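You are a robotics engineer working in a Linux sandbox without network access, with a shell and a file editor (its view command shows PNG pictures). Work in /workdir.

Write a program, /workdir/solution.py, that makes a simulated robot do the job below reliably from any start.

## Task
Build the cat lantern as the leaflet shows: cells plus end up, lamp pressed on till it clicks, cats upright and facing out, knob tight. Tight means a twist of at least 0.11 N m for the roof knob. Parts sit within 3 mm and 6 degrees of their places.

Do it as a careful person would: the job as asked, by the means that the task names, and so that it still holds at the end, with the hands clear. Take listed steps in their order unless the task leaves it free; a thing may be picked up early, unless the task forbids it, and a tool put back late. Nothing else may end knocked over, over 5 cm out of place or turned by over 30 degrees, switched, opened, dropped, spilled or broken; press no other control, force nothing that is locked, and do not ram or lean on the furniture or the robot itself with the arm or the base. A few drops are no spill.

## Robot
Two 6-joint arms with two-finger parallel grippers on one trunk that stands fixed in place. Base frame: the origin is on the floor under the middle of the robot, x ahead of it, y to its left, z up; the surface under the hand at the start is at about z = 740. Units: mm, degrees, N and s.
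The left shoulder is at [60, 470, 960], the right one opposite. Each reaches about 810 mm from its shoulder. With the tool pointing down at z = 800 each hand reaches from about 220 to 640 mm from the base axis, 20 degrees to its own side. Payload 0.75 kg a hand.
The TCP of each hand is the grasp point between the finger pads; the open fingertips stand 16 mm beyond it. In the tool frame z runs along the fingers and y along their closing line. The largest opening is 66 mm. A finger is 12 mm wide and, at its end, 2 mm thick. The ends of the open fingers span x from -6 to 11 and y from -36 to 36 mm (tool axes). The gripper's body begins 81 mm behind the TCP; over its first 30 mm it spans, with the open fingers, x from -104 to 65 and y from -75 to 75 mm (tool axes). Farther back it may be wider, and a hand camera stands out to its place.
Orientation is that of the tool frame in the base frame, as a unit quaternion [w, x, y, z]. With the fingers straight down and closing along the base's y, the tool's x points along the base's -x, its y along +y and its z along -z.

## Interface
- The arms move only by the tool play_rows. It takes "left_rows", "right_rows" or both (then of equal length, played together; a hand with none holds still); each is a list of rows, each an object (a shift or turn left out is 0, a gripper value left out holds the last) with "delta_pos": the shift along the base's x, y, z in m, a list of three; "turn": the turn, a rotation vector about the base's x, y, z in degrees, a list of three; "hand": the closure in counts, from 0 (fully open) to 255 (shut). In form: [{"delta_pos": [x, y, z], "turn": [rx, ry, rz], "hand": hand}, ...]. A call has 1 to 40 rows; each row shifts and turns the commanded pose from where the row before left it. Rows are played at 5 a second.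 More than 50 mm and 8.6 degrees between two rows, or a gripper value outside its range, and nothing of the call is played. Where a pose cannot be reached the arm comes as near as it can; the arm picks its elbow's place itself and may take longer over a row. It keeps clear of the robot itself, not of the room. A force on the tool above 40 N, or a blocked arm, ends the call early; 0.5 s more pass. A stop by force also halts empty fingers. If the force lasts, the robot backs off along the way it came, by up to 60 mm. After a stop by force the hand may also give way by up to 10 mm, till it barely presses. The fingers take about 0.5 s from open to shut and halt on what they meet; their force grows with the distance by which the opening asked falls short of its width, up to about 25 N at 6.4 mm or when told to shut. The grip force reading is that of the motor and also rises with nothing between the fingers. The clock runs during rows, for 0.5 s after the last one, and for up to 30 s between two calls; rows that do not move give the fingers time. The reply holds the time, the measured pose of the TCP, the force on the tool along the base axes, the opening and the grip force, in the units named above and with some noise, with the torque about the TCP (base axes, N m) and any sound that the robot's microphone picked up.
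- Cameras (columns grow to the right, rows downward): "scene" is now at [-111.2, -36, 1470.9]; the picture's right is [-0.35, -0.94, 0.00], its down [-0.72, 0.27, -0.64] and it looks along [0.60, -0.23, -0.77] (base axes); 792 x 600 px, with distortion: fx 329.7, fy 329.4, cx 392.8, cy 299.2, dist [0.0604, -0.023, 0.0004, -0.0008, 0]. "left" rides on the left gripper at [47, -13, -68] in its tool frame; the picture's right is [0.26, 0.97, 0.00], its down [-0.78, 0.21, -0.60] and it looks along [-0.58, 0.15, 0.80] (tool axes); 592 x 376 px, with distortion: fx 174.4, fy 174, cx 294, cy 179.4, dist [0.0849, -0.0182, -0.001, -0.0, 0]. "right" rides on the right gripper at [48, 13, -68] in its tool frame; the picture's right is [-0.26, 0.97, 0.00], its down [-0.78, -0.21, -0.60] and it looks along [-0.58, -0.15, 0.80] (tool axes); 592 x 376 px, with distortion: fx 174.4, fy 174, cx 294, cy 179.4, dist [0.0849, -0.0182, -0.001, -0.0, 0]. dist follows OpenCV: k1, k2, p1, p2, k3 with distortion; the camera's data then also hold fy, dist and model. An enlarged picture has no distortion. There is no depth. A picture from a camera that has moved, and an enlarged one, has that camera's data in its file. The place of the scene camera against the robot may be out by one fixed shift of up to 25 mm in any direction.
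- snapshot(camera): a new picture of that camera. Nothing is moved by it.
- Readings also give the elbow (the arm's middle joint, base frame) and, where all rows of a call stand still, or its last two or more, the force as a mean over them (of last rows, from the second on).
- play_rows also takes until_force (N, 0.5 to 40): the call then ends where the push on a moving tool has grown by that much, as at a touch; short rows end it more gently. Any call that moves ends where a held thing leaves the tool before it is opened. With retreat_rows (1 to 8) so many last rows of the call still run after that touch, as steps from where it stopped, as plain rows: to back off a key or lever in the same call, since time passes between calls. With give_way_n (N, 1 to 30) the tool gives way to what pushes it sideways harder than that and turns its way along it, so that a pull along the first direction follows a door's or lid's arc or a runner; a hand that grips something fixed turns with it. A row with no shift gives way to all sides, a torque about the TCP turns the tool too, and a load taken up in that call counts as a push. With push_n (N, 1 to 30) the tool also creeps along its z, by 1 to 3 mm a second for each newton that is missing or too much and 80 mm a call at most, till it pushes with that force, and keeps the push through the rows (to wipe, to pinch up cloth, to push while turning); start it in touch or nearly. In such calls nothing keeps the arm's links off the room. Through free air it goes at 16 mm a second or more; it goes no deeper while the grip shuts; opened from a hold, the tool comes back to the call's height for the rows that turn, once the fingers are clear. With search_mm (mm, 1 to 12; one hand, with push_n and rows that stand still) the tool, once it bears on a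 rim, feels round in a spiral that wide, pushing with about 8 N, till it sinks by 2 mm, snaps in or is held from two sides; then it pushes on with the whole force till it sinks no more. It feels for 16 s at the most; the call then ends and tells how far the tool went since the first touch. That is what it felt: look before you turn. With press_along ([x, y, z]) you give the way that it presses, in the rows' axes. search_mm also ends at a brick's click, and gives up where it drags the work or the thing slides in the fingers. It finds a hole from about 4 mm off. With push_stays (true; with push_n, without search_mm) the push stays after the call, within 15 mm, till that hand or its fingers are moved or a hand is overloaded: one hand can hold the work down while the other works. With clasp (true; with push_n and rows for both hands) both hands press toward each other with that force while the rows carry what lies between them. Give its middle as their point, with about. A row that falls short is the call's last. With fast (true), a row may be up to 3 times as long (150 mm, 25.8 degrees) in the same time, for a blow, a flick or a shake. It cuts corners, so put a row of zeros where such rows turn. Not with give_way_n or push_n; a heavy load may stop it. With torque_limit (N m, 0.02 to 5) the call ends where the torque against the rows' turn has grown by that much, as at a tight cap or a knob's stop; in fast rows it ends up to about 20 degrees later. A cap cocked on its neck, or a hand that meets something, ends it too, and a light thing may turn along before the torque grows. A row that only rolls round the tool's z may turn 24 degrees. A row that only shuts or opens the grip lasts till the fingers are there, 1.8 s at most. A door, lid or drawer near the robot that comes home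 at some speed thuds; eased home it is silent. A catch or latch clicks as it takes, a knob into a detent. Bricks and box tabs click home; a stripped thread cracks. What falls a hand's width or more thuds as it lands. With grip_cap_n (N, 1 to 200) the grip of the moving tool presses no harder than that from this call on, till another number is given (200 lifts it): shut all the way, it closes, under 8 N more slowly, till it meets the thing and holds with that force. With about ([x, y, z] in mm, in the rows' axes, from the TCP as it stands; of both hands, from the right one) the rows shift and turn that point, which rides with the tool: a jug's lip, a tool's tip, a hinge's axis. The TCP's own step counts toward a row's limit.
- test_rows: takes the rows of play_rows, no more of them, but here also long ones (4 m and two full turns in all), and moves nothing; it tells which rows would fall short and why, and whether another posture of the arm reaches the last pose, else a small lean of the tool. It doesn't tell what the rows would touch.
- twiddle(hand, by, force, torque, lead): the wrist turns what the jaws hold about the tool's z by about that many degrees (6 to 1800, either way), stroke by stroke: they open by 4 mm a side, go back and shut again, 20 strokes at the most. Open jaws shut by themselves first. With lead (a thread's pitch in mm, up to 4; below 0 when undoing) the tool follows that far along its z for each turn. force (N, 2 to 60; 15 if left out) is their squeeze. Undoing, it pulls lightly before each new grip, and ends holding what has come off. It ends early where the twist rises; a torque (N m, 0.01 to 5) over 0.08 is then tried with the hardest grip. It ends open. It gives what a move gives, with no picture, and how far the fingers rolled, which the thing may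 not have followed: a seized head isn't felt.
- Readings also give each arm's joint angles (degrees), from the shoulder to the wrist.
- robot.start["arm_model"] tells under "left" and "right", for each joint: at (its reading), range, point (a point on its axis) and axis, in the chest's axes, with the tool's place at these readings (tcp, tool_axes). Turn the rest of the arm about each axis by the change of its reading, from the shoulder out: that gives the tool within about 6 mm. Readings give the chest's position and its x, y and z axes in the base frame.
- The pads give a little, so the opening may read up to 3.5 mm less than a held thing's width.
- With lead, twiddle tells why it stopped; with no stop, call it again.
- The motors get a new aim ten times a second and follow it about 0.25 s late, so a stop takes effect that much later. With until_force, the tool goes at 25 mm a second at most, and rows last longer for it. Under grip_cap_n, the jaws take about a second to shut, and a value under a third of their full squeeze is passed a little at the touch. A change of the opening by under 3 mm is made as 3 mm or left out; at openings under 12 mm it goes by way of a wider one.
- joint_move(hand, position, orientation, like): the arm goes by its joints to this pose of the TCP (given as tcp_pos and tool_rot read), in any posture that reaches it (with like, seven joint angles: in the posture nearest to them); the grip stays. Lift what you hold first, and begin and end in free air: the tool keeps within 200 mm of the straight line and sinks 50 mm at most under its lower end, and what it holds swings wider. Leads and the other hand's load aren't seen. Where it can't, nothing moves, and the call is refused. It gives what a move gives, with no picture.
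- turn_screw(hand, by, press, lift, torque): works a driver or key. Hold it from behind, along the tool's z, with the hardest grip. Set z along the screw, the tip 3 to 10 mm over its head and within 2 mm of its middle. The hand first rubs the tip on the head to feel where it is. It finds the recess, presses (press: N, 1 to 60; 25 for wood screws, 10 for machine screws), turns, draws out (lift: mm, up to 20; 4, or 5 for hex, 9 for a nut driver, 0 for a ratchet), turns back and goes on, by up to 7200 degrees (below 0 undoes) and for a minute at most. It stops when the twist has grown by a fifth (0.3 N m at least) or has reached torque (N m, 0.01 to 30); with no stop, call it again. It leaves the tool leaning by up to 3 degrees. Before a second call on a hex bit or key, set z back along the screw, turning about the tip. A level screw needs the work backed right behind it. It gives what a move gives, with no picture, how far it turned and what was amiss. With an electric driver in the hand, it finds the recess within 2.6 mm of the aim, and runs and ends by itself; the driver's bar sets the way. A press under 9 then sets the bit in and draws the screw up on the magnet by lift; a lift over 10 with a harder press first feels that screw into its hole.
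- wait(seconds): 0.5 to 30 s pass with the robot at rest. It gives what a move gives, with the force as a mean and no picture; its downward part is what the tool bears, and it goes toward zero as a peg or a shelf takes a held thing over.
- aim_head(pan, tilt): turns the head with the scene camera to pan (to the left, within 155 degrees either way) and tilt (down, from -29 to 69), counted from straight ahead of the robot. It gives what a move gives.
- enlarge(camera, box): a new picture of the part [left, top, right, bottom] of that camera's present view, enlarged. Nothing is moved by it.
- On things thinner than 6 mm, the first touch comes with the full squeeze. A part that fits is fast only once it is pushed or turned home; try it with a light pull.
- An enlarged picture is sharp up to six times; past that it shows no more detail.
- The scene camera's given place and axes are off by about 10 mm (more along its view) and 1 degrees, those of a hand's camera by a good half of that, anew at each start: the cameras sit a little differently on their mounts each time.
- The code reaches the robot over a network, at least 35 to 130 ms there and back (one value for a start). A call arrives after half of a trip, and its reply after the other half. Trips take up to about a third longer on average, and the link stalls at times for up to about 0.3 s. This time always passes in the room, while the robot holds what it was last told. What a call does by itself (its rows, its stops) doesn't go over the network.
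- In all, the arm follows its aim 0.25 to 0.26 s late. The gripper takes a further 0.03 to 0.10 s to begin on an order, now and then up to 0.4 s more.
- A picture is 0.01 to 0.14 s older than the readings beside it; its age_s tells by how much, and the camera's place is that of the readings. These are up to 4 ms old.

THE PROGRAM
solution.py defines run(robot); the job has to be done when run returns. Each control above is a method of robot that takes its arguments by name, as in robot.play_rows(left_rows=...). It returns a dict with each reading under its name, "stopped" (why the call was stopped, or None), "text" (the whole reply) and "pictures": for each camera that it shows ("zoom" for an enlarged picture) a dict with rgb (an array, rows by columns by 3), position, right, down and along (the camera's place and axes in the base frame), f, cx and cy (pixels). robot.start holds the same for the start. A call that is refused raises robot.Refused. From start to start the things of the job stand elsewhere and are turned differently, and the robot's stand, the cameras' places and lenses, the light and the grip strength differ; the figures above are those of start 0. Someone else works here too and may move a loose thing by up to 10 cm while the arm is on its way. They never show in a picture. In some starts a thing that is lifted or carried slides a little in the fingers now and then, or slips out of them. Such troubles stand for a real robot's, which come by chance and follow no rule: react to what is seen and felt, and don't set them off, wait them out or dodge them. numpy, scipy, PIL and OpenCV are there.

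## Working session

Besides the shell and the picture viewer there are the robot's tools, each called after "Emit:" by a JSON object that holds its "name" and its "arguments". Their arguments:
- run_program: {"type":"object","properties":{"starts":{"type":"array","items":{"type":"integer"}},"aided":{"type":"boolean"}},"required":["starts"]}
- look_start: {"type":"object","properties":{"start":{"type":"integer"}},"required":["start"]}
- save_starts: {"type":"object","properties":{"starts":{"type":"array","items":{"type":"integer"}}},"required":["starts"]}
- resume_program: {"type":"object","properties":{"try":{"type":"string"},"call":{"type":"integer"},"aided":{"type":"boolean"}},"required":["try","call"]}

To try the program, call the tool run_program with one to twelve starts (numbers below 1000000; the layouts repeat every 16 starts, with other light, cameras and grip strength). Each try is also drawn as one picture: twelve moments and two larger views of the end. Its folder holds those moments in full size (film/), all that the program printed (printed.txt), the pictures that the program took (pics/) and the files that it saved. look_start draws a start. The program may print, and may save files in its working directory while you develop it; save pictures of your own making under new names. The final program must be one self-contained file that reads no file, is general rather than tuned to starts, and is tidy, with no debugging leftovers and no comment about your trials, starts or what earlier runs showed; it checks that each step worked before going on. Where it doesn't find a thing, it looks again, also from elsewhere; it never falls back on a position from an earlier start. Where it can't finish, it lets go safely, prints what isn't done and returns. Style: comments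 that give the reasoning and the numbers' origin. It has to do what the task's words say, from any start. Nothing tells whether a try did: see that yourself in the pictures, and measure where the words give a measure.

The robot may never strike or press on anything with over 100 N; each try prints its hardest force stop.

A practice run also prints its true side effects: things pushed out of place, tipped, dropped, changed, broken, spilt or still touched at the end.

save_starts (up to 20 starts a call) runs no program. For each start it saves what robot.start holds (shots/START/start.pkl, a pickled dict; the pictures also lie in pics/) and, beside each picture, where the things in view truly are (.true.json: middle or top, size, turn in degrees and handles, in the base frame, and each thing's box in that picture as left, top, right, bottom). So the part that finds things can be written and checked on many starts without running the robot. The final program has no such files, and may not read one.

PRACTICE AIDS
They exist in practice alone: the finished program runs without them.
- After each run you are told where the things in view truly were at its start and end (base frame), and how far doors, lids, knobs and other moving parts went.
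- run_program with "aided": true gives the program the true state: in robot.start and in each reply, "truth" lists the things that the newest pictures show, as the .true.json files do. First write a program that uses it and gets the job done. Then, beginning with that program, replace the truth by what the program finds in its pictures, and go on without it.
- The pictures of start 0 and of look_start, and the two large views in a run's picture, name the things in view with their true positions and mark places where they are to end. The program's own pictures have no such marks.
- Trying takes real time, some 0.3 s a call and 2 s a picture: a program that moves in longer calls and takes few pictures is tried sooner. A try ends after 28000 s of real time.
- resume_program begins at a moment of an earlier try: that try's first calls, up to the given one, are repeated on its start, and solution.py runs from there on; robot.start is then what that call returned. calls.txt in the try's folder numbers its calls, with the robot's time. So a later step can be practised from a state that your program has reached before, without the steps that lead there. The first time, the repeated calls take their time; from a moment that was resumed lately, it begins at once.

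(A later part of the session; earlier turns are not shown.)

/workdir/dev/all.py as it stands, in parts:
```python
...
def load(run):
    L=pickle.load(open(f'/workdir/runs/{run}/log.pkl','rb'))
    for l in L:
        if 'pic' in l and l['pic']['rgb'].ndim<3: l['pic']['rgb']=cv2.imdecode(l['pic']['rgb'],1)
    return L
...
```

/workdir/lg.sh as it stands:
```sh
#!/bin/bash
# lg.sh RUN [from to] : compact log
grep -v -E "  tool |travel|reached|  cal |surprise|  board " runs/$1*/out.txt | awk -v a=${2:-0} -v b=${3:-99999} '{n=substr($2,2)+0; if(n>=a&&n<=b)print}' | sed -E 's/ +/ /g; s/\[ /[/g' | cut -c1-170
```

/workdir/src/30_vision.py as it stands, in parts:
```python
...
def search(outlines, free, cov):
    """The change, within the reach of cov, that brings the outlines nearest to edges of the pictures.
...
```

```bash
cd /workdir && ./lg.sh 019_start60 55 330
```

```text
 143.2 #57 measure cell [(0.14, 14), (0.72, 238)] [-0.3 -0.3 2.24 -0.16 0.22 -0.8 ]
 148.6 #60 gripped cell 12.60 [0.07 0.32 -0.45 -0.16 -0.09 -0.49] [-1.2 1.2 -0.5]
 150.6 #61 bring left 1.98 0 5.66 inf
 155.1 #65 measure cell [(1.0, 16), (0.8, 265)] [-0.62 -2.43 0.98 -3.41 0.78 1.09]
 159.0 #66 down 23 0 [0.69 0.83 -0.13] [-6.4 12.2 -1.1]
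 159.0 #70 measure cell [(0.0, 1), (0.79, 260), (0.82, 321)] [-0.22 -0.74 0.58 -0.89 0.15 0.43]
 159.0 #70 line [-0.79 0.23 0. -0.97 0.08 0.42] 23.71
 162.4 #71 down 14.70 0 [2.72 -2.79 6.77] [-1.9 5.8 2. ]
 164.8 #72 down 13.70 2 [2.25 -2.6 7.69] [-2.5 2.9 1.5]
 167.4 #73 down 12.70 3 [1.74 -2.37 8.67] [3.9 -7.2 3.8]
 170.0 #74 down 11.70 4 [1.89 -2.67 9.62] [2.3 -6.2 5.4]
 170.0 #74 BLOCKED cell
 171.7 #76 down 23 0 [0.39 -1.88 1.68] [6.1 -11.3 0.1]
 171.7 #80 measure cell [(0.0, 1), (0.83, 245), (0.85, 303)] [1.17 3.15 -0.11 3.66 -1.3 -0.52]
 171.7 #80 line [2.26 2.98 0. 3.78 -1.61 -0.46] 24.42
 174.0 #81 down 23 0 [0.48 0.35 -0.26] [1.3 -2.2 -1.5]
 174.0 #85 measure cell [(0.25, 4), (0.84, 238), (0.87, 295)] [0.24 0.25 -0.01 0.27 -0.29 0.32]
 174.0 #85 line [0.03 0.84 0. 0.17 -0.38 0.3 ] 22.66
 177.2 #86 down 14.70 0 [-1.25 1.01 -0.12] [1.9 -2.4 -1.7]
 178.5 #87 down 13.70 2 [-1.34 0.86 0.46] [2.3 -3.8 -0.4]
 178.5 #91 measure cell [(0.86, 235), (0.89, 293)] [0.62 -0.84 -0.07 -1. -0.68 0.87]
 178.5 #91 line [0.68 -1.15 0. -1.14 -0.71 0.9 ] 14.23
 181.4 #92 down 0.00 0 [-0.1 -0.3 3.16] [-6.5 13. -1.3]
 183.3 #93 down -1 2 [0.8 -2. 5.18] [4.6 -7.1 0.4]
 185.0 #94 down -1 5 [0.01 -1.48 4.03] [-9. 15.1 0.8]
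 188.6 #100 measure cell [(0.0, 1), (0.78, 252)] [-0.5 -0.41 3.15 -0.13 -0.21 0.16]
 188.6 #100 SEATED cell [-0.5 -0.41 3.15 -0.13 -0.21 0.16]
 188.6 #100 mem 273
 188.6 #100 CHOSE cell [18.21 364.78 25.15] left tilt 30.00 [-0. 0. 41.]
 198.8 #105 measure cell [(0.72, 85), (0.89, 219)] [-0.24 -0.34 0.62 -0.29 0.01 -2.14]
 204.3 #108 gripped cell 12.60 [0.15 -0.28 0.13 0.02 -0.14 -0.03] [0.8 -0.7 -0.3]
 206.3 #109 bring left 1.07 0 6.59 inf
 211.2 #113 measure cell [(0.94, 16), (0.81, 215)] [-0.26 -0.43 -0.53 0.08 0.6 0.45]
 215.1 #114 down 23 0 [-0.85 -0.62 -1.28] [-2.7 3.4 -2.4]
 215.1 #118 measure cell [(1.0, 10), (0.85, 221), (0.92, 121)] [-0.5 0.24 0.61 -0.76 0.17 0.4 ]
 215.1 #118 line [-1.7 -0.32 0. -0.8 0.17 0.66] 22.16
 218.2 #119 down 14.70 0 [0.7 -1.67 2.91] [0.7 -2.9 0.9]
 219.9 #120 down 13.70 2 [1.33 -2.15 3.75] [-2. 2.1 -0.5]
 221.7 #121 down 12.70 3 [-0.27 -0.2 0.3 ] [3.4 -3.5 -1.5]
 221.7 #125 measure cell [(0.82, 201), (0.93, 103)] [0.05 2.38 0.38 2.52 -0.38 -0.94]
 221.7 #125 line [-0.7 1.98 0. 2.29 -0.45 -0.9 ] 13.51
 221.7 #125 BLOCKED cell
 224.5 #127 down 23 0 [-0.71 -0.4 -1.28] [-1.3 1.2 -3.4]
 224.5 #131 measure cell [(1.0, 6), (0.83, 224), (0.92, 119)] [0.27 -0.77 -0.01 -0.89 -0.34 -0.17]
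 224.5 #131 line [-0.62 -0.51 0. -0.85 -0.39 -0.34] 21.72
 227.5 #132 down 14.70 0 [0.34 -0.63 3.37] [3. -3.2 0.7]
 229.3 #133 down 13.70 2 [-1.02 0.61 -0.01] [-1.5 0.3 -3.4]
 229.3 #137 measure cell [(0.84, 199), (0.96, 103)] [-0.34 0.72 -0.01 0.93 0.35 0.1 ]
 229.3 #137 line [-0.78 1.97 0. 0.75 0.51 0.32] 13.76
 229.3 #137 BLOCKED cell
 232.1 #139 down 23 0 [-0.54 0.39 -1.82] [-3.6 2.5 -3.8]
 232.1 #143 measure cell [(0.8, 5), (0.84, 223), (0.93, 121)] [0.27 -0.73 0.06 -1.02 -0.4 -0.12]
 232.1 #143 line [-0.36 0.03 0. -1.04 -0.51 -0.37] 21.29
 235.1 #144 down 14.70 0 [-0.97 1.01 -0.37] [2.3 -3.6 -1.2]
 236.7 #145 down 13.70 2 [-1.04 1.35 -1. ] [1.4 -1.7 -1.6]
 236.7 #149 measure cell [(0.82, 199), (0.96, 102)] [-0.28 0.64 -0.09 0.89 0.36 0.15]
 236.7 #149 line [-0.42 1.87 0. 0.83 0.35 0.08] 12.55
 236.7 #149 BLOCKED cell
 239.5 #151 down 23 0 [0.26 -0.94 -0.24] [8.1 -11.2 -1.6]
 239.5 #155 measure cell [(1.0, 6), (0.84, 225), (0.9, 113)] [0.28 -0.73 -0.01 -0.86 -0.35 -0.19]
 239.5 #155 line [-0.03 -1.48 0. -1.24 -0.29 0. ] 22.68
 242.6 #156 down 14.70 0 [-0.64 0.38 2.94] [-3. 3.2 0.4]
 244.3 #157 down 13.70 2 [-0.01 -1.91 4.52] [-4.5 6.2 1. ]
 246.1 #158 down 12.70 3 [0.89 -2.65 5.1 ] [5.7 -7.6 3.6]
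 248.2 #159 down 11.70 4 [-1.13 -0.24 -0.64] [-2.8 4.1 -2.9]
 248.2 #163 measure cell [(0.82, 198), (0.95, 101)] [-0.59 1.8 0.11 2.32 0.76 0.01]
 248.2 #163 line [-0.86 2.06 0. 2.43 1. -0.33] 11.35
 248.2 #163 BLOCKED cell
 251.1 #165 down 23 0 [-0.56 -0.5 -0.92] [-6. 8.2 -3. ]
 251.1 #169 measure cell [(0.84, 228), (0.91, 119)] [0.37 -0.74 0.02 -0.86 -0.46 -0.12]
 251.1 #169 line [-0.62 -0.27 0. -1.01 -0.41 -0.24] 22.06
 254.0 #170 down 14.70 0 [0.85 -1.18 3.67] [0.2 0.1 1.3]
 255.7 #171 down 13.70 2 [0.5 -1.4 4.23] [-3.7 1.8 -0.5]
 257.5 #172 down 12.70 3 [-0.48 1.19 -0.88] [-5.1 5.6 -3. ]
 257.5 #176 measure cell [(0.0, 2), (0.75, 206), (0.86, 111)] [-0.55 1.5 0.12 1.75 0.56 0.04]
 257.5 #176 line [-0.88 2.24 0. 1.9 0.42 0.27] 12.01
 257.5 #176 BLOCKED cell
 260.3 #178 down 23 0 [-0.08 -1.51 0.14] [1.4 -2.3 -3.2]
 260.3 #182 measure cell [(0.83, 229), (0.88, 113)] [-0.08 -1.44 -0.21 -1.34 0.36 0.86]
 260.3 #182 line [-0.96 -2.23 0. -1.68 0.34 0.85] 22.68
 263.4 #183 down 14.70 0 [-0.51 -0.78 2.9 ] [2.2 -4. -0.2]
 265.2 #184 down 13.70 2 [-0.6 -1.32 3.46] [-4. 6.2 -0.4]
 267.1 #185 down 12.70 3 [-1.65 0.37 -0.21] [-2.5 3.6 -0.7]
 267.1 #189 measure cell [(0.84, 196), (0.95, 104)] [0.14 1.27 0.14 1.29 -0.33 -0.74]
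 267.1 #189 line [-0.34 1.91 0. 1.22 -0.22 -0.89] 12.97
 267.1 #189 BLOCKED cell
 269.9 #191 down 23 0 [-0.25 0.78 -2.59] [-1.9 2.4 -3.5]
 269.9 #195 measure cell [(0.85, 233), (0.95, 129)] [0.3 -0.79 0.11 -1.14 -0.43 -0.01]
 269.9 #195 line [-0.1 0.65 0. -1.1 -0.34 0.04] 20.57
 272.4 #196 down 14.70 0 [-0.52 0.07 2.82] [-3.9 4.3 0. ]
 274.2 #197 down 13.70 2 [-0.4 0.37 -0.86] [2.9 -6.6 -0.9]
 274.2 #201 measure cell [(0.84, 199), (0.94, 102)] [-0.37 0.9 -0.07 1.17 0.51 0.13]
 274.2 #201 line [-0.62 1.58 0. 1.08 0.55 -0.17] 12.88
 277.2 #202 down 0.00 0 [-1.47 0.12 1.23] [-3.6 3.2 0.6]
 278.8 #203 down -1 2 [-1.48 0.24 2.16] [-1.6 2.1 0.8]
 280.3 #204 down -1 5 [-1.29 0.05 2.15] [-1.1 1.3 1.3]
 283.8 #210 measure cell [(0.86, 182)] [-0.49 0.87 1.31 -1.14 -0.15 -0.22]
 283.8 #210 SEATED cell [-0.49 0.87 1.31 -1.14 -0.15 -0.22]
 283.8 #210 mem 273
 283.8 #210 CHOSE cell [-110.01 -40.9 25.23] right tilt 7.00 [0. 0. 41.]
 298.5 #216 measure cell [(0.78, 55), (0.84, 238)] [-0.52 0.3 1.04 0.06 -0.5 -1.16]
 303.9 #219 gripped cell 12.60 [-0.63 0.53 0.25 -0.1 -0.13 -0.17] [1.7 2.8 1.6]
 305.8 #220 bring right 0.10 0 3.73 inf
 308.3 #224 measure cell [(0.73, 49), (0.81, 199)] [0.06 0.25 -0.43 -0.31 -0.86 0.07]
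 312.1 #225 down 23 0 [-0.96 0.6 -1.44] [-7.2 -7.5 -2.8]
 312.1 #229 measure cell [(0.81, 47), (0.76, 200), (0.88, 167)] [0.11 0. 0.02 -0.11 -0.16 0.41]
 312.1 #229 line [-0.93 0.29 0. -0.05 0.02 0.49] 21.50
 315.1 #230 down 14.70 0 [-0.47 0.03 0.51] [-0.1 -1.1 -0.8]
 316.5 #231 down 13.70 2 [-0.21 0.24 -1.59] [0.4 -0.5 -2.1]
 316.5 #235 measure cell [(0.74, 34), (0.77, 177), (0.82, 185)] [-0.18 -0.03 -0.08 -0.06 0.2 0.59]
 316.5 #235 line [-0.52 -0.49 0. -0.27 0.39 0.63] 11.87
 319.3 #236 down 0.00 0 [-0.49 0.49 1.36] [0.8 2. 0.4]
 320.8 #237 down -1 2 [-0.29 0.59 2.35] [9.4 11.3 3.3]
 322.4 #238 down -1 5 [-0.16 0.83 2.36] [8.4 10.3 4.8]
 326.1 #244 measure cell [(0.8, 90), (0.78, 201)] [-0.62 -0.12 0.68 0.15 0.26 0.07]
 326.1 #244 SEATED cell [-0.62 -0.12 0.68 0.15 0.26 0.07]
 326.1 #244 mem 273
 326.1 #244 CHOSE lamp [-104.86 88.96 10.09] right tilt 15.00 [-0. -0. 15.94]
 332.4 #249 measure lamp [(0.72, 99), (0.85, 412)] [-1.04 -0.77 0.85 -0.63 0.78 -1.19]
 337.9 #252 gripped lamp 18.40 [-1.62 0.6 -0.69 -0.02 0.01 0.04] [1.8 3.2 -0.4]
 339.9 #253 bring right 0.27 0 4.28 inf
 342.8 #257 measure lamp [(0.81, 107), (0.77, 361)] [0.05 1.02 -0.41 -0.26 0.21 -0.82]
 345.6 #258 down 13.10 0 [-0.81 -0.26 0.08] [-6. -6. -2.2]
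 345.6 #262 measure lamp [(0.71, 102), (0.76, 363), (0.73, 471)] [-0.08 -0.1 0.19 -0.13 0.21 -0.51]
 345.6 #262 line [-0.94 -0.94 0. -0.29 0.39 -0.76] 13.34
 348.9 #263 down 4.90 0 [0.24 0.54 1.86] [-6.3 -7.2 0.6]
 350.4 #264 down 3.90 2 [0.83 1.11 2.77] [-0.8 -0.6 -0.8]
 352.2 #265 down 2.90 3 [0.15 0.52 0.56] [-1.7 -2.3 -0.9]
 352.2 #269 measure lamp [(0.72, 97), (0.81, 342), (0.79, 420)] [-1.1 -1.79 0.31 -6.36 3.81 -0.25]
 352.2 #269 line [-0.98 -0.62 0. -6.27 3.89 -0.26] 3.80
 352.2 #269 BLOCKED lamp
 355.1 #271 down 13.10 0 [1.43 0.01 -1.08] [3.8 5.3 -1.5]
 355.1 #275 measure lamp [(0.91, 64), (0.81, 351), (0.78, 430)] [0.38 0.29 0. 1.99 -2.41 1.76]
 355.1 #275 line [1.35 0.8 0. 2.04 -2.47 1.65] 12.31
 358.1 #276 down 4.90 0 [0.59 -0.16 2.48] [-8. -10.5 -1.1]
 359.7 #277 down 3.90 2 [0.53 -0.08 3.35] [-8.4 -8.5 -1.1]
 361.4 #278 down 2.90 3 [0.69 0.73 4.26] [-7.5 -8.8 1.2]
 363.2 #279 down 1.90 4 [0.63 0.95 5.27] [-1. -2.4 2.4]
 363.2 #279 BLOCKED lamp
 365.2 #281 down 13.10 0 [0.78 0.59 -0.24] [-0.7 -1.2 -2.8]
 365.2 #285 measure lamp [(0.83, 83), (0.8, 353), (0.79, 443)] [0.05 -0.1 0.01 -0.49 -0.18 0.94]
 365.2 #285 line [0.81 0.23 0. -0.51 -0.26 0.9 ] 12.73
 368.3 #286 down 4.90 0 [0.41 1.4 2.07] [-2.9 -5. -1.3]
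 369.8 #287 down 3.90 2 [0.89 0.87 1.87] [4.9 4.5 2.4]
 371.6 #288 down 2.90 3 [0.32 0.73 0.68] [3.3 4.9 0.4]
 371.6 #292 measure lamp [(0.73, 81), (0.76, 344), (0.78, 424)] [-1.14 -1.36 0.16 -5.47 5.3 0.08]
 371.6 #292 line [-0.95 -0.45 0. -5.24 5.4 0.17] 3.90
 371.6 #292 BLOCKED lamp
 374.5 #294 down 13.10 0 [0.92 1.54 -1.73] [1. 0.2 -3. ]
 374.5 #298 measure lamp [(0.88, 40), (0.69, 350), (0.71, 421)] [0.24 0.31 -0.32 0.39 -0.06 0.89]
 374.5 #298 line [0.9 1.84 0. 0.31 0.02 1.05] 11.04
 377.5 #299 down 4.90 0 [2.31 2.31 3.06] [5.1 6.6 0.4]
 379.6 #300 down 3.90 2 [-1.15 -0.73 0.31] [-3.5 -5.8 -1.7]
 379.6 #304 measure lamp [(0.75, 44), (0.75, 354), (0.75, 441)] [-0.16 -0.58 0.44 -0.36 -1.66 1.22]
 379.6 #304 line [-0.33 -0.39 0. -0.41 -1.48 1.5 ] 4.78
 382.0 #305 down 2.20 0 [-0.55 0.04 2.67] [1.2 2.8 0.6]
 383.7 #306 down 1.20 2 [0.1 0.04 1.67] [2.3 2.1 -0.6]
 387.2 #312 measure lamp [(0.67, 111), (0.79, 415)] [-0.58 -0.7 0.5 0.11 -0.11 -0.01]
 387.2 #312 SEATED lamp [-0.58 -0.7 2.7 0.11 -0.11 -0.01]
 387.2 #312 UPON right 3.60 4.00
 395.0 #317 measure lamp [(0.73, 173), (0.92, 423)] [0.5 0.6 -0.37 -0.07 0.38 -0.41]
 401.7 #320 press 16 [0.86 -0.07 -0.28] [3.9 4.5 0. ] []
 403.8 #321 press 20 [1.74 0.1 -1.84] [7.4 9. -1. ] []
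 405.7 #322 press 24 [0.86 -0.06 0.04] [3.5 4.7 -1.3] []
 407.7 #323 press 28 [-0.04 -0.03 -0.23] [-8. -7.5 -2.3] []
 409.9 #324 press 32 [-0.82 0.12 1.32] [5.2 4.7 -0.1] ['snap']
 412.4 #329 measure lamp [(0.72, 181), (0.9, 423)] [-0.04 0.02 0.89 -0.47 0.22 -0.02]
 412.4 #329 SEATED lamp [-0.04 0.02 0.89 -0.47 0.22 -0.02]
 412.4 #329 mem 273
 412.4 #329 CHOSE diffuser [-25.95 -115.88 8.87] right tilt 15.00 [-0. -0. 9.]
```

```bash
cd /workdir && cat > dev/slides.py <<'E'
import re,glob,sys,numpy as np
np.set_printoptions(precision=2,suppress=True,linewidth=200)
from collections import defaultdict
D=defaultdict(list)
for f in sorted(glob.glob('/workdir/runs/'+sys.argv[1]+'_start*/out.txt')):
    state=None
    for l in open(f):
        w=l.split()
        if len(w)<3: continue
        if w[2]=='gripped': state='first'
        elif w[2]=='CHOSE': state='pick'
        elif w[2]=='down' and state!='first': state='down'
        elif w[2]=='measure':
            v=eval(re.search(r'\[\(.*\)\]|\[\]',l).group(0)); c=np.array(l[l.rindex('[')+1:l.rindex(']')].split(),float)
            two=len(v)>1 and v[0][1]<180 and v[0][1]>30
            if state in('first','pick'): D[w[3],state,two].append(c)
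            if state=='first' and (np.abs(c[:3]).max()>2.5 or np.abs(c[3:5]).max()>4.5) and w[3]!='knob': print(f.split('/')[3],re.sub(' +',' ',l.strip()))
            state='later'
for k in sorted(D): a=np.array(D[k]); print(k,len(a),'med',np.median(a,0),'mad',1.48*np.median(np.abs(a-np.median(a,0)),0))
E
python dev/slides.py '01[89]'; cat dev/collect.py; cat dev/k2.py
```

```text
018_start33 168.7 #65 measure cell [(0.73, 48), (0.88, 239)] [-0.53 -0.2 2.67 -1.11 -0.15 1.38]
018_start36 885.9 #469 measure post [(0.66, 244), (0.77, 467)] [-2.54 0.39 2.11 -0.01 1.32 0.06]
018_start40 536.5 #316 measure diffuser [(0.6, 57), (0.82, 184)] [-0.29 0.2 0.87 3.19 -7.12 -0.32]
018_start42 171.8 #65 measure cell [(0.88, 224)] [ 0.1 -0.49 2.68 -0.24 -0.52 0.34]
019_start49 596.4 #418 measure post [(0.61, 168), (0.89, 473)] [-1.67 2.6 -0.02 3.35 1.24 1.38]
019_start49 1115.4 #846 measure panel [(0.94, 108), (0.94, 248)] [ 0.47 -2.81 0.14 -2.56 -0.46 -0.04]
019_start54 474.5 #303 measure diffuser [(0.43, 63), (0.65, 187)] [ 0.43 0.39 -0.23 6.22 -7.44 1. ]
019_start54 881.5 #634 measure panel [(0.96, 144), (0.86, 260)] [-0.31 0.08 -2.71 -0.68 0.66 0.17]
019_start60 790.5 #646 measure panel [(0.89, 166), (0.63, 265)] [ 0.41 2.57 -0.22 0.71 -0.37 0.01]
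019_start61 869.9 #620 measure panel [(0.79, 131), (0.83, 253)] [-0.92 2.22 -6.26 2.52 0.43 0.31]
019_start62 334.1 #194 measure lamp [(0.81, 150), (0.81, 377)] [-0.14 0.47 -6.72 0.55 -0.93 1.11]
019_start62 679.8 #483 measure panel [(0.92, 244)] [ 0.19 7.49 1.01 6.56 -0.49 0.2 ]
019_start63 638.8 #461 measure panel [(0.9, 153), (0.96, 187)] [ 0.42 1.22 -3.55 0.82 0.04 0.25]
019_start63 687.1 #495 measure panel [(0.92, 190), (0.79, 208)] [-0.56 -2.57 -0.47 0.21 0.18 0.13]
('cell', 'first', False) 19 med [-0.08 -0.01 -0.33 -0.24 -0.24  0.34] mad [0.43 0.33 0.77 0.38 0.5  0.89]
('cell', 'first', True) 60 med [ 0.16 -0.03 -0.18  0.01 -0.06  0.11] mad [0.56 0.38 1.05 0.47 0.7  0.58]
('cell', 'pick', False) 13 med [-0.04 -0.3   1.3   0.1  -0.24 -0.09] mad [0.47 0.36 0.5  0.28 0.53 0.92]
('cell', 'pick', True) 57 med [-0.32 -0.08  1.06  0.07 -0.07  0.  ] mad [0.53 0.56 0.89 0.25 0.27 1.14]
('diffuser', 'first', False) 1 med [ 1.78  1.56 -1.1   0.67 -0.59  0.13] mad [0. 0. 0. 0. 0. 0.]
('diffuser', 'first', True) 19 med [ 0.24  0.21 -0.38  0.03 -0.38 -0.15] mad [0.28 0.21 0.24 0.52 0.47 0.58]
('diffuser', 'pick', False) 4 med [-0.09 -0.06 -0.26  0.01 -0.4   0.15] mad [0.3  0.64 0.38 0.19 0.13 1.24]
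('diffuser', 'pick', True) 15 med [ 0.09 -0.08  0.15  0.38 -0.41  0.09] mad [0.4  0.52 0.4  0.43 0.46 0.84]
('knob', 'first', False) 2 med [ 0.5  -0.08 -2.1   0.26  0.82  0.29] mad [0.87 0.27 0.92 0.3  1.54 0.29]
('knob', 'first', True) 199 med [-0.07  0.09 -0.37  0.    0.08 -0.01] mad [0.77 0.93 0.99 0.27 0.19 0.09]
('knob', 'pick', False) 3 med [ 0.09 -0.52 -1.61  0.06  0.37 -1.21] mad [0.27 0.03 0.52 0.3  0.43 0.58]
('knob', 'pick', True) 15 med [-0.08  0.06  0.06  0.04 -0.1   0.4 ] mad [0.61 0.33 0.3  0.38 0.22 1.55]
('lamp', 'first', False) 2 med [-0.36 -0.01 -0.33 -0.21 -0.22 -1.09] mad [0.66 0.3  0.1  1.38 0.51 0.06]
('lamp', 'first', True) 16 med [-0.13  0.34 -0.63 -0.08 -0.23  0.28] mad [0.43 0.43 0.35 0.47 0.83 0.61]
('lamp', 'pick', False) 5 med [-0.48 -0.19  0.98 -0.32  0.32 -0.99] mad [0.61 0.25 0.33 0.19 0.21 1.14]
('lamp', 'pick', True) 13 med [-0.67 -0.23  0.75 -0.12  0.35 -0.6 ] mad [0.37 0.3  0.31 0.41 0.34 0.87]
('panel', 'first', False) 15 med [ 0.12  0.04  0.06  0.1   0.03 -0.21] mad [0.36 0.53 0.9  0.16 0.41 0.28]
('panel', 'first', True) 128 med [ 0.08  0.1   0.21 -0.07 -0.03  0.01] mad [0.18 0.56 0.71 0.34 0.28 0.29]
('panel', 'pick', True) 91 med [-0.49 -0.1   0.05  0.    2.68  0.06] mad [0.16 0.16 0.24 0.16 0.33 0.1 ]
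('post', 'first', False) 20 med [-0.07  0.13  0.04  0.02  0.11  0.22] mad [0.45 0.88 0.41 0.55 0.5  0.78]
('post', 'first', True) 76 med [-0.15  0.36  0.21  0.34  0.06  0.09] mad [0.83 0.87 0.41 0.75 0.51 0.37]
('post', 'pick', False) 42 med [ 0.14  0.2   0.2   0.03 -0.07  0.2 ] mad [0.21 0.47 0.27 0.37 0.15 0.33]
('post', 'pick', True) 53 med [ 0.18 -0.14  0.22 -0.12 -0.13  0.21] mad [0.38 1.11 0.36 0.7  0.37 0.68]
('roof', 'first', False) 15 med [ 0.05  0.17 -0.11  0.05 -0.02 -0.05] mad [0.19 0.19 0.13 0.16 0.1  0.09]
('roof', 'pick', False) 15 med [0.06 0.29 0.29 0.03 0.07 0.01] mad [0.25 0.74 0.53 0.1  0.09 0.03]
('top', 'first', False) 15 med [-0.02  0.08 -0.12  0.08  0.05  0.04] mad [0.25 0.15 0.16 0.19 0.07 0.06]
('top', 'pick', False) 15 med [ 0.19 -0.02 -0.14 -0.08 -0.13  0.07] mad [0.13 0.16 0.13 0.07 0.06 0.04]
# collect.py RUN CALL : replays runs/RUN from the fill that begins at CALL, and saves each measure's views and poses to keep/m_RUN.pkl
import sys,glob,pickle,re,os,cv2
d=glob.glob('/workdir/runs/'+sys.argv[1])[0]; N=int(sys.argv[2]); END=int(sys.argv[3]) if len(sys.argv)>3 else 99999
src=open(d+'/solution.py').read().split('# ---- dev harness')[0]
exec(src); exec(open('/workdir/dev/state.py').read()); ALL=[]
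def dbg(*a): pass
def keep(*a): pass
def mark(b): pass
L=pickle.load(open(d+'/log.pkl','rb')); files=sorted(glob.glob(d+'/pics/*_zoom.png'),key=lambda f:int(f.split('/')[-1].split('_')[0]))
class R:
    start=L[0][2]; n=N; k=sum(l[0]=='enlarge' for l in L[:N+1]); Refused=KeyError
    def __getattr__(s,name):
        def g(**k):
            s.n+=1; nm,kk,r=L[s.n]
            if s.n>END: raise SystemExit
            if nm!=name: print('differs at',s.n,k,kk); raise SystemExit
            if name=='enlarge': r=dict(r,pictures={'zoom':dict(r['pictures']['zoom'],rgb=cv2.imread(files[s.k])[...,::-1].copy())}); s.k+=1
            return r
        return g
r=R(); S=pickle.load(open(d+'/states.pkl','rb'))[N]; M=[]
Builder.survey=lambda self: load_state(self.bench,S)
look=Bench.look; seen=[]
def lk(self,*a,**k): v=look(self,*a,**k); seen.append(v); return v
Bench.look=lk; meas=Bench.measure
def ms(self,arm,part,bearers=(),focus=None):
    seen.clear(); a=meas(self,arm,part,bearers,focus)
    M.append(dict(n=r.n,agree=a,side=arm.side,held=part.parent is arm.tool,kind=part.kind.name,tool=arm.tool.T,width=arm.width,forearm=arm.forearm.T,part=self.parts.index(part),
        parts=[(p.kind.name,p.place()) for p in self.parts],
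        views=[dict(png=cv2.imencode('.png',v.rgb.astype('u1'))[1],f=v.f,cx=v.centre[0],cy=v.centre[1],cam=v.camera.place(),scene=v.camera is not arm.camera) for v in seen]))
    seen.clear(); return a
Bench.measure=ms
try: run(r)
finally: pickle.dump(M,open('/workdir/keep/m_%s.pkl'%sys.argv[1],'wb')); print(len(M),r.n)
exec(open('/workdir/dev/k1.py').read().split("if __name__")[0])
views=[];cams=[];moms=[]
for run,ns in (('32',(881,887,902,937,970,1062)),('36',(891,897)),('42',(793,799,813,853,917,1048)),('39',(853,860,869,875)),('40',(936,942,956,984))):
    M=pickle.load(open('/workdir/keep/m_018_start%s.pkl'%run,'rb'))
    for m in M:
        if m['n'] not in ns: continue
        K=dict(m['parts']); vs=[mview(m,v) for v in m['views'][1:3]]
        r=Frame(K['roof'],spread((2,2,.5),(.3,.3,1.5)),shape=ROOF)
        fit(vs,[r],[r],[])
        D=inv(r.T)@K['knob']; on=D[2,3]<56
        k=Frame(at(0,0,D[2,3]) if on else D,spread((.05,.05,2),(.3,.3,.01)) if on else spread((1,1,2),(2,2,.01)),parent=r)
        e=vs[0].camera; e.cov=spread(.7,.001); r.cov=spread((2,2,1),(.5,.5,1.5))
        for v in vs: v.mom=(r,k)
        views+=vs; cams+=[r,k,e]; moms.append((run,m['n'],m['held'],r,k,e,e.T,vs))
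def make(P):
    a,b=knob(P),roof(P)
    return lambda v:[Frame(np.eye(4),parent=v.mom[1],shape=a),Frame(np.eye(4),parent=v.mom[0],shape=b)]
bundle(views,cams,make,P,[n for n in P if n not in('c0',)],reaches=(10,8,6,5,4,3),sig=1,most=600)
for run,n,h,r,k,e,T,vs in moms: print(run,n,h,r.T[:3,3],k.T[:3,3],change_of(T,e.T)[:3])
S=make(P); sheet([overlay(v,S(v)) for mm in (moms[1],moms[2],moms[5],moms[6]) for v in mm[-1]],cols=4)
```

```bash
cd /workdir && for s in 24 26; do echo == $s; n=$(grep -n TROUBLE runs/013_start$s/out.txt | head -3); echo "$n" | cut -c1-150; done; grep -v "  tool" runs/013_start24/out.txt | grep -B22 -m1 "TROUBLE the panel is not" | sed -E 's/ +/ /g' | cut -c1-150; echo; grep -v "  tool" runs/013_start26/out.txt | grep -B14 -m1 "TROUBLE the lamp" | sed -E 's/ +/ /g' | cut -c1-150; cat dev/k1.py; cat dev/bundle.py | head -60
```

```text
== 24
456: 768.9 #577 TROUBLE the panel does not go into its seat
475: 790.8 #598 TROUBLE the panel does not sit right
523: 860.6 #662 TROUBLE the panel does not go into its seat
== 26
77: 194.1 #88 TROUBLE the cell does not sit right
107: 238.4 #125 TROUBLE the cell does not sit right
231: 412.2 #274 TROUBLE the lamp does not go into its seat

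 397.9 #259 measure lamp [(0.77, 334), (0.46, 37), (0.75, 391)] [ 0.12 -0.14 0.01 -0.36 -1.02 -0.75]
 397.9 #259 hover [-0.52 -0.27 -1.05] [-2. 4.4 -3.1]
 402.0 #260 down 0.50 [ 1.38 -3.27 6.94] [ 0.8 -1.2 3.9]
 402.0 #260 BLOCKED lamp
 403.8 #262 board 0.77 [-0.58 0.33 -0. -0. -0. 0.02]
 403.8 #266 measure lamp [(0.72, 316), (0.44, 34), (0.71, 378)] [ 1.3 -0.05 0.01 0.04 -5.6 -0.79]
 403.8 #266 hover [-0.95 1.59 -2.43] [-0.3 1.2 -1.8]
 407.8 #267 down 0.50 [ 2.42 -3.41 5.39] [-0.9 1.1 0.8]
 407.8 #267 BLOCKED lamp
 409.6 #269 board 0.76 [-0.54 0.22 -0. -0. -0. 0.02]
 409.6 #273 measure lamp [(0.76, 310), (0.84, 57), (0.79, 359)] [ 2.63 0.16 0.48 0.39 -11.83 -0.19]
 409.6 #273 hover [-1.96 1.78 -0.58] [-3.1 2.3 -3.1]
 412.2 #274 down 0.50 [ 0.05 -0.86 9. ] [2.6 0.3 2.7]
 412.2 #274 BLOCKED lamp
 412.2 #274 TROUBLE the lamp does not go into its seat
exec(open('/workdir/dev/all.py').read())
exec(open('/workdir/dev/bundle.py').read().replace('from pm import *',''))
KIND={k.name:k for k,_ in STEPS}
def mview(m,v):
    w=View(dict(v,rgb=cv2.imdecode(v['png'],1)),Frame(v['cam'])); w.scene=v['scene']
    w.covers=[Frame(m['tool']@at(y=s*m['width']/2),shape=f) for f,s in zip(FINGERS,(1,-1))]+[Frame(m['tool'],shape=PALMS[m['side']]),Frame(m['forearm'],shape=LOWER_ARM)]
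    return w
def knob(P): return lathe([(4.3,9),(4.3,.8),(5.1,0),(P['r0']-P['c0'],0),(P['r0'],P['c0']),(P['r0'],P['z1']),(P['r1'],P['z2']),(P['r1'],P['z3']),(P['r2'],P['z4']),(P['r3'],P['z5'])],GOLD)
def roof(P): return joined(lathe([(68,6.8),(68,9.3),(P['b'],P['zb']),(P['b'],P['zc']),(P['b2'],P['zt'])],BROWN,6,30),lathe([(P['s'],P['zt']),(P['s'],P['zs']-.6),(P['s']-.6,P['zs'])],STEEL,12))
P=dict(r0=9.2,c0=.3,z1=9.6,r1=13.4,z2=12.4,z3=22.6,r2=9.6,z4=25.9,r3=4,z5=26.8,b=16,zb=33.9,zc=47,b2=15,zt=47.8,s=3.8,zs=56)
if __name__=='__main__':
  for run in sys.argv[1:]:
    M=pickle.load(open('/workdir/keep/m_018_start%s.pkl'%run,'rb'))
    for m in M:
        K=dict(m['parts']); D=change_of(pose(K['roof'][:3,3]),pose(K['knob'][:3,3]))
        print(run,m['n'],m['kind'],m['held'],len(m['views']),D[:3],'%.2f'%m['agree'])
from pm import *
def attach(o):
    # edge index and fraction of each sample
    o.ei=np.zeros(len(o.points),int); o.et=np.zeros(len(o.points))
    for k,t in enumerate(o.things):
        m=np.flatnonzero(o.owner==k)
        if not len(m): continue
        q=carry(inv(t.place())@o.view.camera.place(),o.points[m]); e=t.shape.edges
        d=e[:,1]-e[:,0]; s=np.clip(((q[:,None]-e[:,0])*d).sum(2)/np.maximum((d*d).sum(1),1e-9),0,1)
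        j=np.argmin(norm(q[:,None]-e[:,0]-s[...,None]*d,axis=2),1)
        o.ei[m]=j; o.et[m]=s[np.arange(len(m)),j]
def pix(o,things):
    W=np.zeros((len(o.points),3))
    for k,t in enumerate(things):
        m=o.owner==k
        if m.any():
            e=t.shape.edges[o.ei[m]]; W[m]=carry(t.place(),e[:,0]+o.et[m,None]*(e[:,1]-e[:,0]))
    return o.view.project(W)
def bundle(views,cams,make,P,names,reaches=(8,8,6,5,4,3,3),sig=2.,others=lambda v:[],most=1500):
    # make(P) -> list of things, or function view -> list of things
    P0=dict(P); T0=[c.T for c in cams]
    for reach in reaches:
        def get(S,v): return S(v) if callable(S) else S
        S=make(P); Sd=[make({**P,n:P[n]+.02}) for n in names]
        Js=[];offs=[];ws=[];ns=[]
        for v in views:
            o=Outline(v,get(S,v),others(v),most=most)
            if len(o.pixels)<5: continue
            attach(o); p0=pix(o,get(S,v))
            Jp=np.array([((pix(o,get(s,v))-p0)*o.normal).sum(1)/.02 for s in Sd]).T.reshape(len(p0),-1)
            g=v.read(v.gx,o.pixels[:,None])[:,0].sum(1)*o.normal[:,0]+v.read(v.gy,o.pixels[:,None])[:,0].sum(1)*o.normal[:,1]
            Js.append(np.c_[Jp,(o.motion(cams)*o.normal[...,None]).sum(1),np.sign(g)])
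            a,b=o.candidates(reach); offs.append(a); ws.append(b); ns.append(o.noise)
        J=np.concatenate(Js); off=np.concatenate(offs); w=np.concatenate(ws); noise=np.concatenate(ns)[:,None]
        pri=np.diag(np.r_[np.ones(len(names))/sig**2,np.concatenate([1/np.diag(c.cov) for c in cams]),4.])
        step=np.zeros(len(pri))
        for slack in np.geomspace(reach/2,reach/8,12):
            miss=off-(J@step)[:,None]; like=w*np.exp(-.5*miss**2/(slack**2+noise**2))
            sh=like/(like.sum(1,keepdims=True)+.1)/noise**2/8
            I=pri+(J*sh.sum(1)[:,None]).T@J; step=np.linalg.solve(I,J.T@(sh*off).sum(1)-pri@np.r_[[P[n]-P0[n] for n in names],np.ravel([change_of(a,c.T) for a,c in zip(T0,cams)]),0])
        for k,n in enumerate(names): P[n]+=step[k]
        for k,c in enumerate(cams): c.T=nudged(c.T,step[len(names)+6*k:][:6])
        miss=np.abs(off-(J@step)[:,None]); ok=((w>0)&(miss<1)).any(1)
        print('reach',reach,'agree %.3f'%ok.mean(),'bias %.2f'%step[-1])
    sd=np.sqrt(np.diag(np.linalg.inv(I)))
    print(' '.join('%s=%.2f(%.2f)'%(n,P[n],s) for n,s in zip(names,sd)))
```

```bash
cd /workdir && cat dev/d2.py; cat dev/p3.py; ls keep; du -sh keep runs; df -h . | tail -1
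```

```text
from all import *
from d1 import refine
def label(n):
    S,H,tr,L=survey(n); known=static(); t=time.time(); ALL.clear()
    refine(S,known); refine(S,known)
    for v in H:
        J=transfer(v.camera.T); v.camera.cov=spread(1,.25); fit([v],known,[v.camera],known)
    for v in S+H: note_light(v,known[0],known)
    want=[ROOFS,LAMPS,CELLS,CELLS,CELLS,KNOBS,DIFFUSERS]
    f=identify(want,S,S+H,known,.5)
    for v in H:
        miss=list(want)
        for p in f: miss.remove(p.kind)
        if not miss: break
        g=identify(miss,[v],S+H,known+f,.5)
        for p in g: p.late=1
        f+=g
    print(n,'%.0fs'%(time.time()-t),len(f),' | '.join('%s%s %.2f %s t%.0f'%(p.kind.name[:4],'*'*hasattr(p,'late'),p.rating,np.round(p.middle()).astype(int),angle_between(p.T[:3,2],Z)) for p in sorted(f,key=lambda p:p.kind.name)))
    rest=[p for p in ALL if all(norm(p.middle()-q.middle())>8 or p.kind!=q.kind or angle_between(p.T[:3,2],q.T[:3,2])>20 for q in f)]
    rest.sort(key=lambda p:-p.rating)
    print('    next:',' | '.join('%s %.2f(%.2f/%d/%.2f) %s t%.0f'%(p.kind.name[:4],p.rating,*p.note,np.round(p.middle()).astype(int),angle_between(p.T[:3,2],Z)) for p in rest[:3]),flush=True)
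    return [(p.kind.name,p.T,p.rating) for p in f]
if __name__=='__main__':
    for n in map(int,sys.argv[1:]): pickle.dump(label(n),open('lab%d.pkl'%n,'wb'))
# kinematic dry run of the whole Builder on the 16 layouts (perfect arm, perfect sight)
exec(open('all.py').read()); exec(open('p2.py').read().split('def sim')[0].replace('from all import *',''))
OUT=[]; V=os.environ.get('V')
def dbg(*a):
    s=' '.join(('%.1f'%x if isinstance(x,(float,np.floating)) else str(x)) for x in a)
    if V: print(s)
    if a[0] in('TROUBLE','GAVE UP') or 'NARROW' in s: OUT.append(CUR[0]+': '+s[:14]+s[-40:].split(']')[-1])
    if a[0]=='CHOSE': CUR[0]=a[1]
CUR=['']; ROWS=[0]
def mark(b): pass
def follow(s,path,free=True,push=0,**k):
    s.q=np.array(path[-1]); ROWS[0]+=len(path)+5.5; s.update(); s.force=0; s.sent=chain(s.q)[0]
    if room_in_joints(s.q)<-5: OUT.append('JOINT %s %s'%(CUR[0],s.q))
    if push>23: s.sounds.append('snap')
    return {'stopped':None}
def grip(s,width,most=200):
    s.width=width if width else s.last; s.update(); ROWS[0]+=6
def send(s,poses,**k): s.twist=1
Arm.follow,Arm.grip,Arm.send=follow,grip,send
_take=Builder.take
def take(s,arm,part,g,w,most=200): arm.last=w; return _take(s,arm,part,g,w,most)
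Builder.take=take
_ho=Builder.hand_over
def ho(s,*a): N['pass']+=1; return _ho(s,*a)
Builder.hand_over=ho
_cs=Builder.check_seated
Bench.measure=lambda *a,**k:1; Bench.follow_board=lambda s:None; Builder.survey=lambda s:None
SKIP=[K[k] for k in os.environ.get('SKIP','').split(',') if k]
for n in map(int,sys.argv[1:]):
    t=time.time(); OUT.clear(); N={'pass':0}; ROWS[0]=0
    B=Builder(Fake(n)); B.bench=bench(n)
    for a in B.bench.arms: a.force=0
    try: B.build(); B.withdraw()
    except Trouble as e: OUT.append('GAVE UP %s'%e)
    print(n,'%.0fs'%(time.time()-t),N,'sim %.0f'%(ROWS[0]/5),OUT,flush=True)
007_start10
008_start16
008_start17
009_start18
009_start19
009_start20
009_start21
009_start22
009_start23
009_start24
010_start25
010_start26
010_start27
010_start28
010_start29
010_start30
010_start31
011_start21
011_start23
011_start24
011_start26
013_start21
013_start23
013_start24
013_start26
m_018_start32.pkl
m_018_start36.pkl
m_018_start39.pkl
m_018_start40.pkl
m_018_start42.pkl
sol013.py
507M	keep
4.7G	runs
/dev/vda        252G  7.1G   75G   9% /
```

```bash
cd /workdir && python - <<'E'
import glob,shutil,os,pickle
for d in sorted(glob.glob('runs/019_start*')):
    k='keep/'+d.split('/')[1]; os.makedirs(k+'/pics',exist_ok=True)
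    L=pickle.load(open(d+'/log.pkl','rb')); n=sum(l[0]=='enlarge' for l in L[:58])
    fs=sorted(glob.glob(d+'/pics/*_zoom.png'),key=lambda f:int(f.split('/')[-1].split('_')[0]))
    for f in fs[:n]: shutil.copy(f,k+'/pics')
    pickle.dump(L[:58],open(k+'/log.pkl','wb')); shutil.copy(d+'/solution.py',k)
    print(d,n,len(fs),sorted(pickle.load(open(d+'/states.pkl','rb'))) if os.path.exists(d+'/states.pkl') else None)
E
ls runs/018_start36/pics | head -3
sed -i "s|png=cv2.imencode('.png',v.rgb.astype('u1'))\[1\]|png=v.png|; s|def lk(self,\*a,\*\*k): v=look(self,\*a,\*\*k); seen|def lk(self,*a,**k): v=look(self,*a,**k); v.png=cv2.imencode('.png',cv2.imread(files[r.k-1])[...,::-1])[1]; seen|" dev/collect.py; grep -n png dev/collect.py | cut -c1-200
```

```text
runs/019_start49 28 558 [56, 107, 159, 211, 278, 334, 367, 402, 438, 472, 506, 539, 615, 675, 734, 792, 829, 887, 919, 951]
runs/019_start50 28 651 [54, 106, 160, 217, 268, 301, 341, 374, 409, 442, 477, 510, 543, 594, 653, 715, 786, 819, 852, 884]
runs/019_start51 29 461 [52, 84, 122, 184, 233, 267, 302, 362, 396]
runs/019_start52 28 28 None
runs/019_start53 28 459 [50, 82, 119, 153, 205, 238, 270, 304, 336, 368, 407, 440, 476, 517, 555, 592, 634, 690, 722, 755]
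runs/019_start54 29 536 [52, 108, 164, 236, 286, 324, 356, 392, 429, 465, 497, 530, 603, 659, 714, 770, 808, 866, 897, 928]
runs/019_start57 29 465 [50, 86, 121, 174, 244, 276, 310, 343, 375, 410, 444, 478, 518, 557, 596, 637, 695, 733, 765, 796]
runs/019_start59 28 668 [54, 109, 169, 258, 305, 341, 373, 406, 438, 471, 512, 547, 741, 803, 896, 935, 992, 1052, 1088, 1123]
runs/019_start60 29 746 [52, 100, 210, 244, 329, 366, 400, 433, 472, 505, 543, 577, 614, 692, 732, 770, 828, 869, 902, 934]
runs/019_start61 29 502 [52, 112, 163, 195, 244, 277, 309, 341, 376, 409, 442, 474, 508, 603, 641, 675, 734, 791, 823, 855]
runs/019_start62 29 511 [52, 90, 123, 179, 229, 261, 294, 327, 363, 398, 434, 470, 504, 564, 620, 677, 732, 791, 822, 854]
runs/019_start63 29 569 [52, 84, 117, 150, 198, 232, 265, 298, 337, 370, 404, 443, 481, 556, 590, 627, 685, 724, 757, 789]
000_left.json
000_left.png
000_right.json
9:L=pickle.load(open(d+'/log.pkl','rb')); files=sorted(glob.glob(d+'/pics/*_zoom.png'),key=lambda f:int(f.split('/')[-1].split('_')[0]))
23:def lk(self,*a,**k): v=look(self,*a,**k); v.png=cv2.imencode('.png',cv2.imread(files[r.k-1])[...,::-1])[1]; seen.append(v); return v
29:        views=[dict(png=v.png,f=v.f,cx=v.centre[0],cy=v.centre[1],cam=v.camera.place(),scene=v.camera is not arm.camera) for v in seen]))
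```

```bash
cd /workdir && (for a in "53 50 600" "57 50 600" "62 52 570"; do set -- $a; python dev/collect.py 019_start$1 $2 $3; done > /tmp/c1.txt 2>&1 &) ; for a in "60 52 620" "63 52 560" "54 52 610"; do set -- $a; python dev/collect.py 019_start$1 $2 $3; done; sleep 20; cat /tmp/c1.txt; ls -la keep/m_019*
```

```text
86 621
76 561
83 611
differs at 292 {'camera': 'right', 'box': [0, 0, 592, 376]} {'right_rows': [{'delta_pos': [-0.003940916695979183, -0.0013909624623720447, -0.007735215938383107], 'turn': [-0.6668822296621588, 1.0583518642626062, 0.20055057722835246]}, {'delta_pos': [0.0, 0.0, 0.0], 'turn': [0.0, 0.0, 0.0]}, {'delta_pos': [0.0, 0.0, 0.0], 'turn': [0.0, 0.0, 0.0]}, {'delta_pos': [0.00394814999930594, 0.0014120355765675186, 0.006733257819908686], 'turn': [0.6690491144909964, -1.0564240950565336, -0.19655061719904604]}]}
36 292
81 601
78 571
-rw-r--r-- 1 agent agent  49580321 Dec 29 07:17 keep/m_019_start53.pkl
-rw-r--r-- 1 agent agent 133026153 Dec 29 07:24 keep/m_019_start54.pkl
-rw-r--r-- 1 agent agent 104061119 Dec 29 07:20 keep/m_019_start57.pkl
-rw-r--r-- 1 agent agent 118683770 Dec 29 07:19 keep/m_019_start60.pkl
-rw-r--r-- 1 agent agent 122128737 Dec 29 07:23 keep/m_019_start62.pkl
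-rw-r--r-- 1 agent agent 107542497 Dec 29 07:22 keep/m_019_start63.pkl
```

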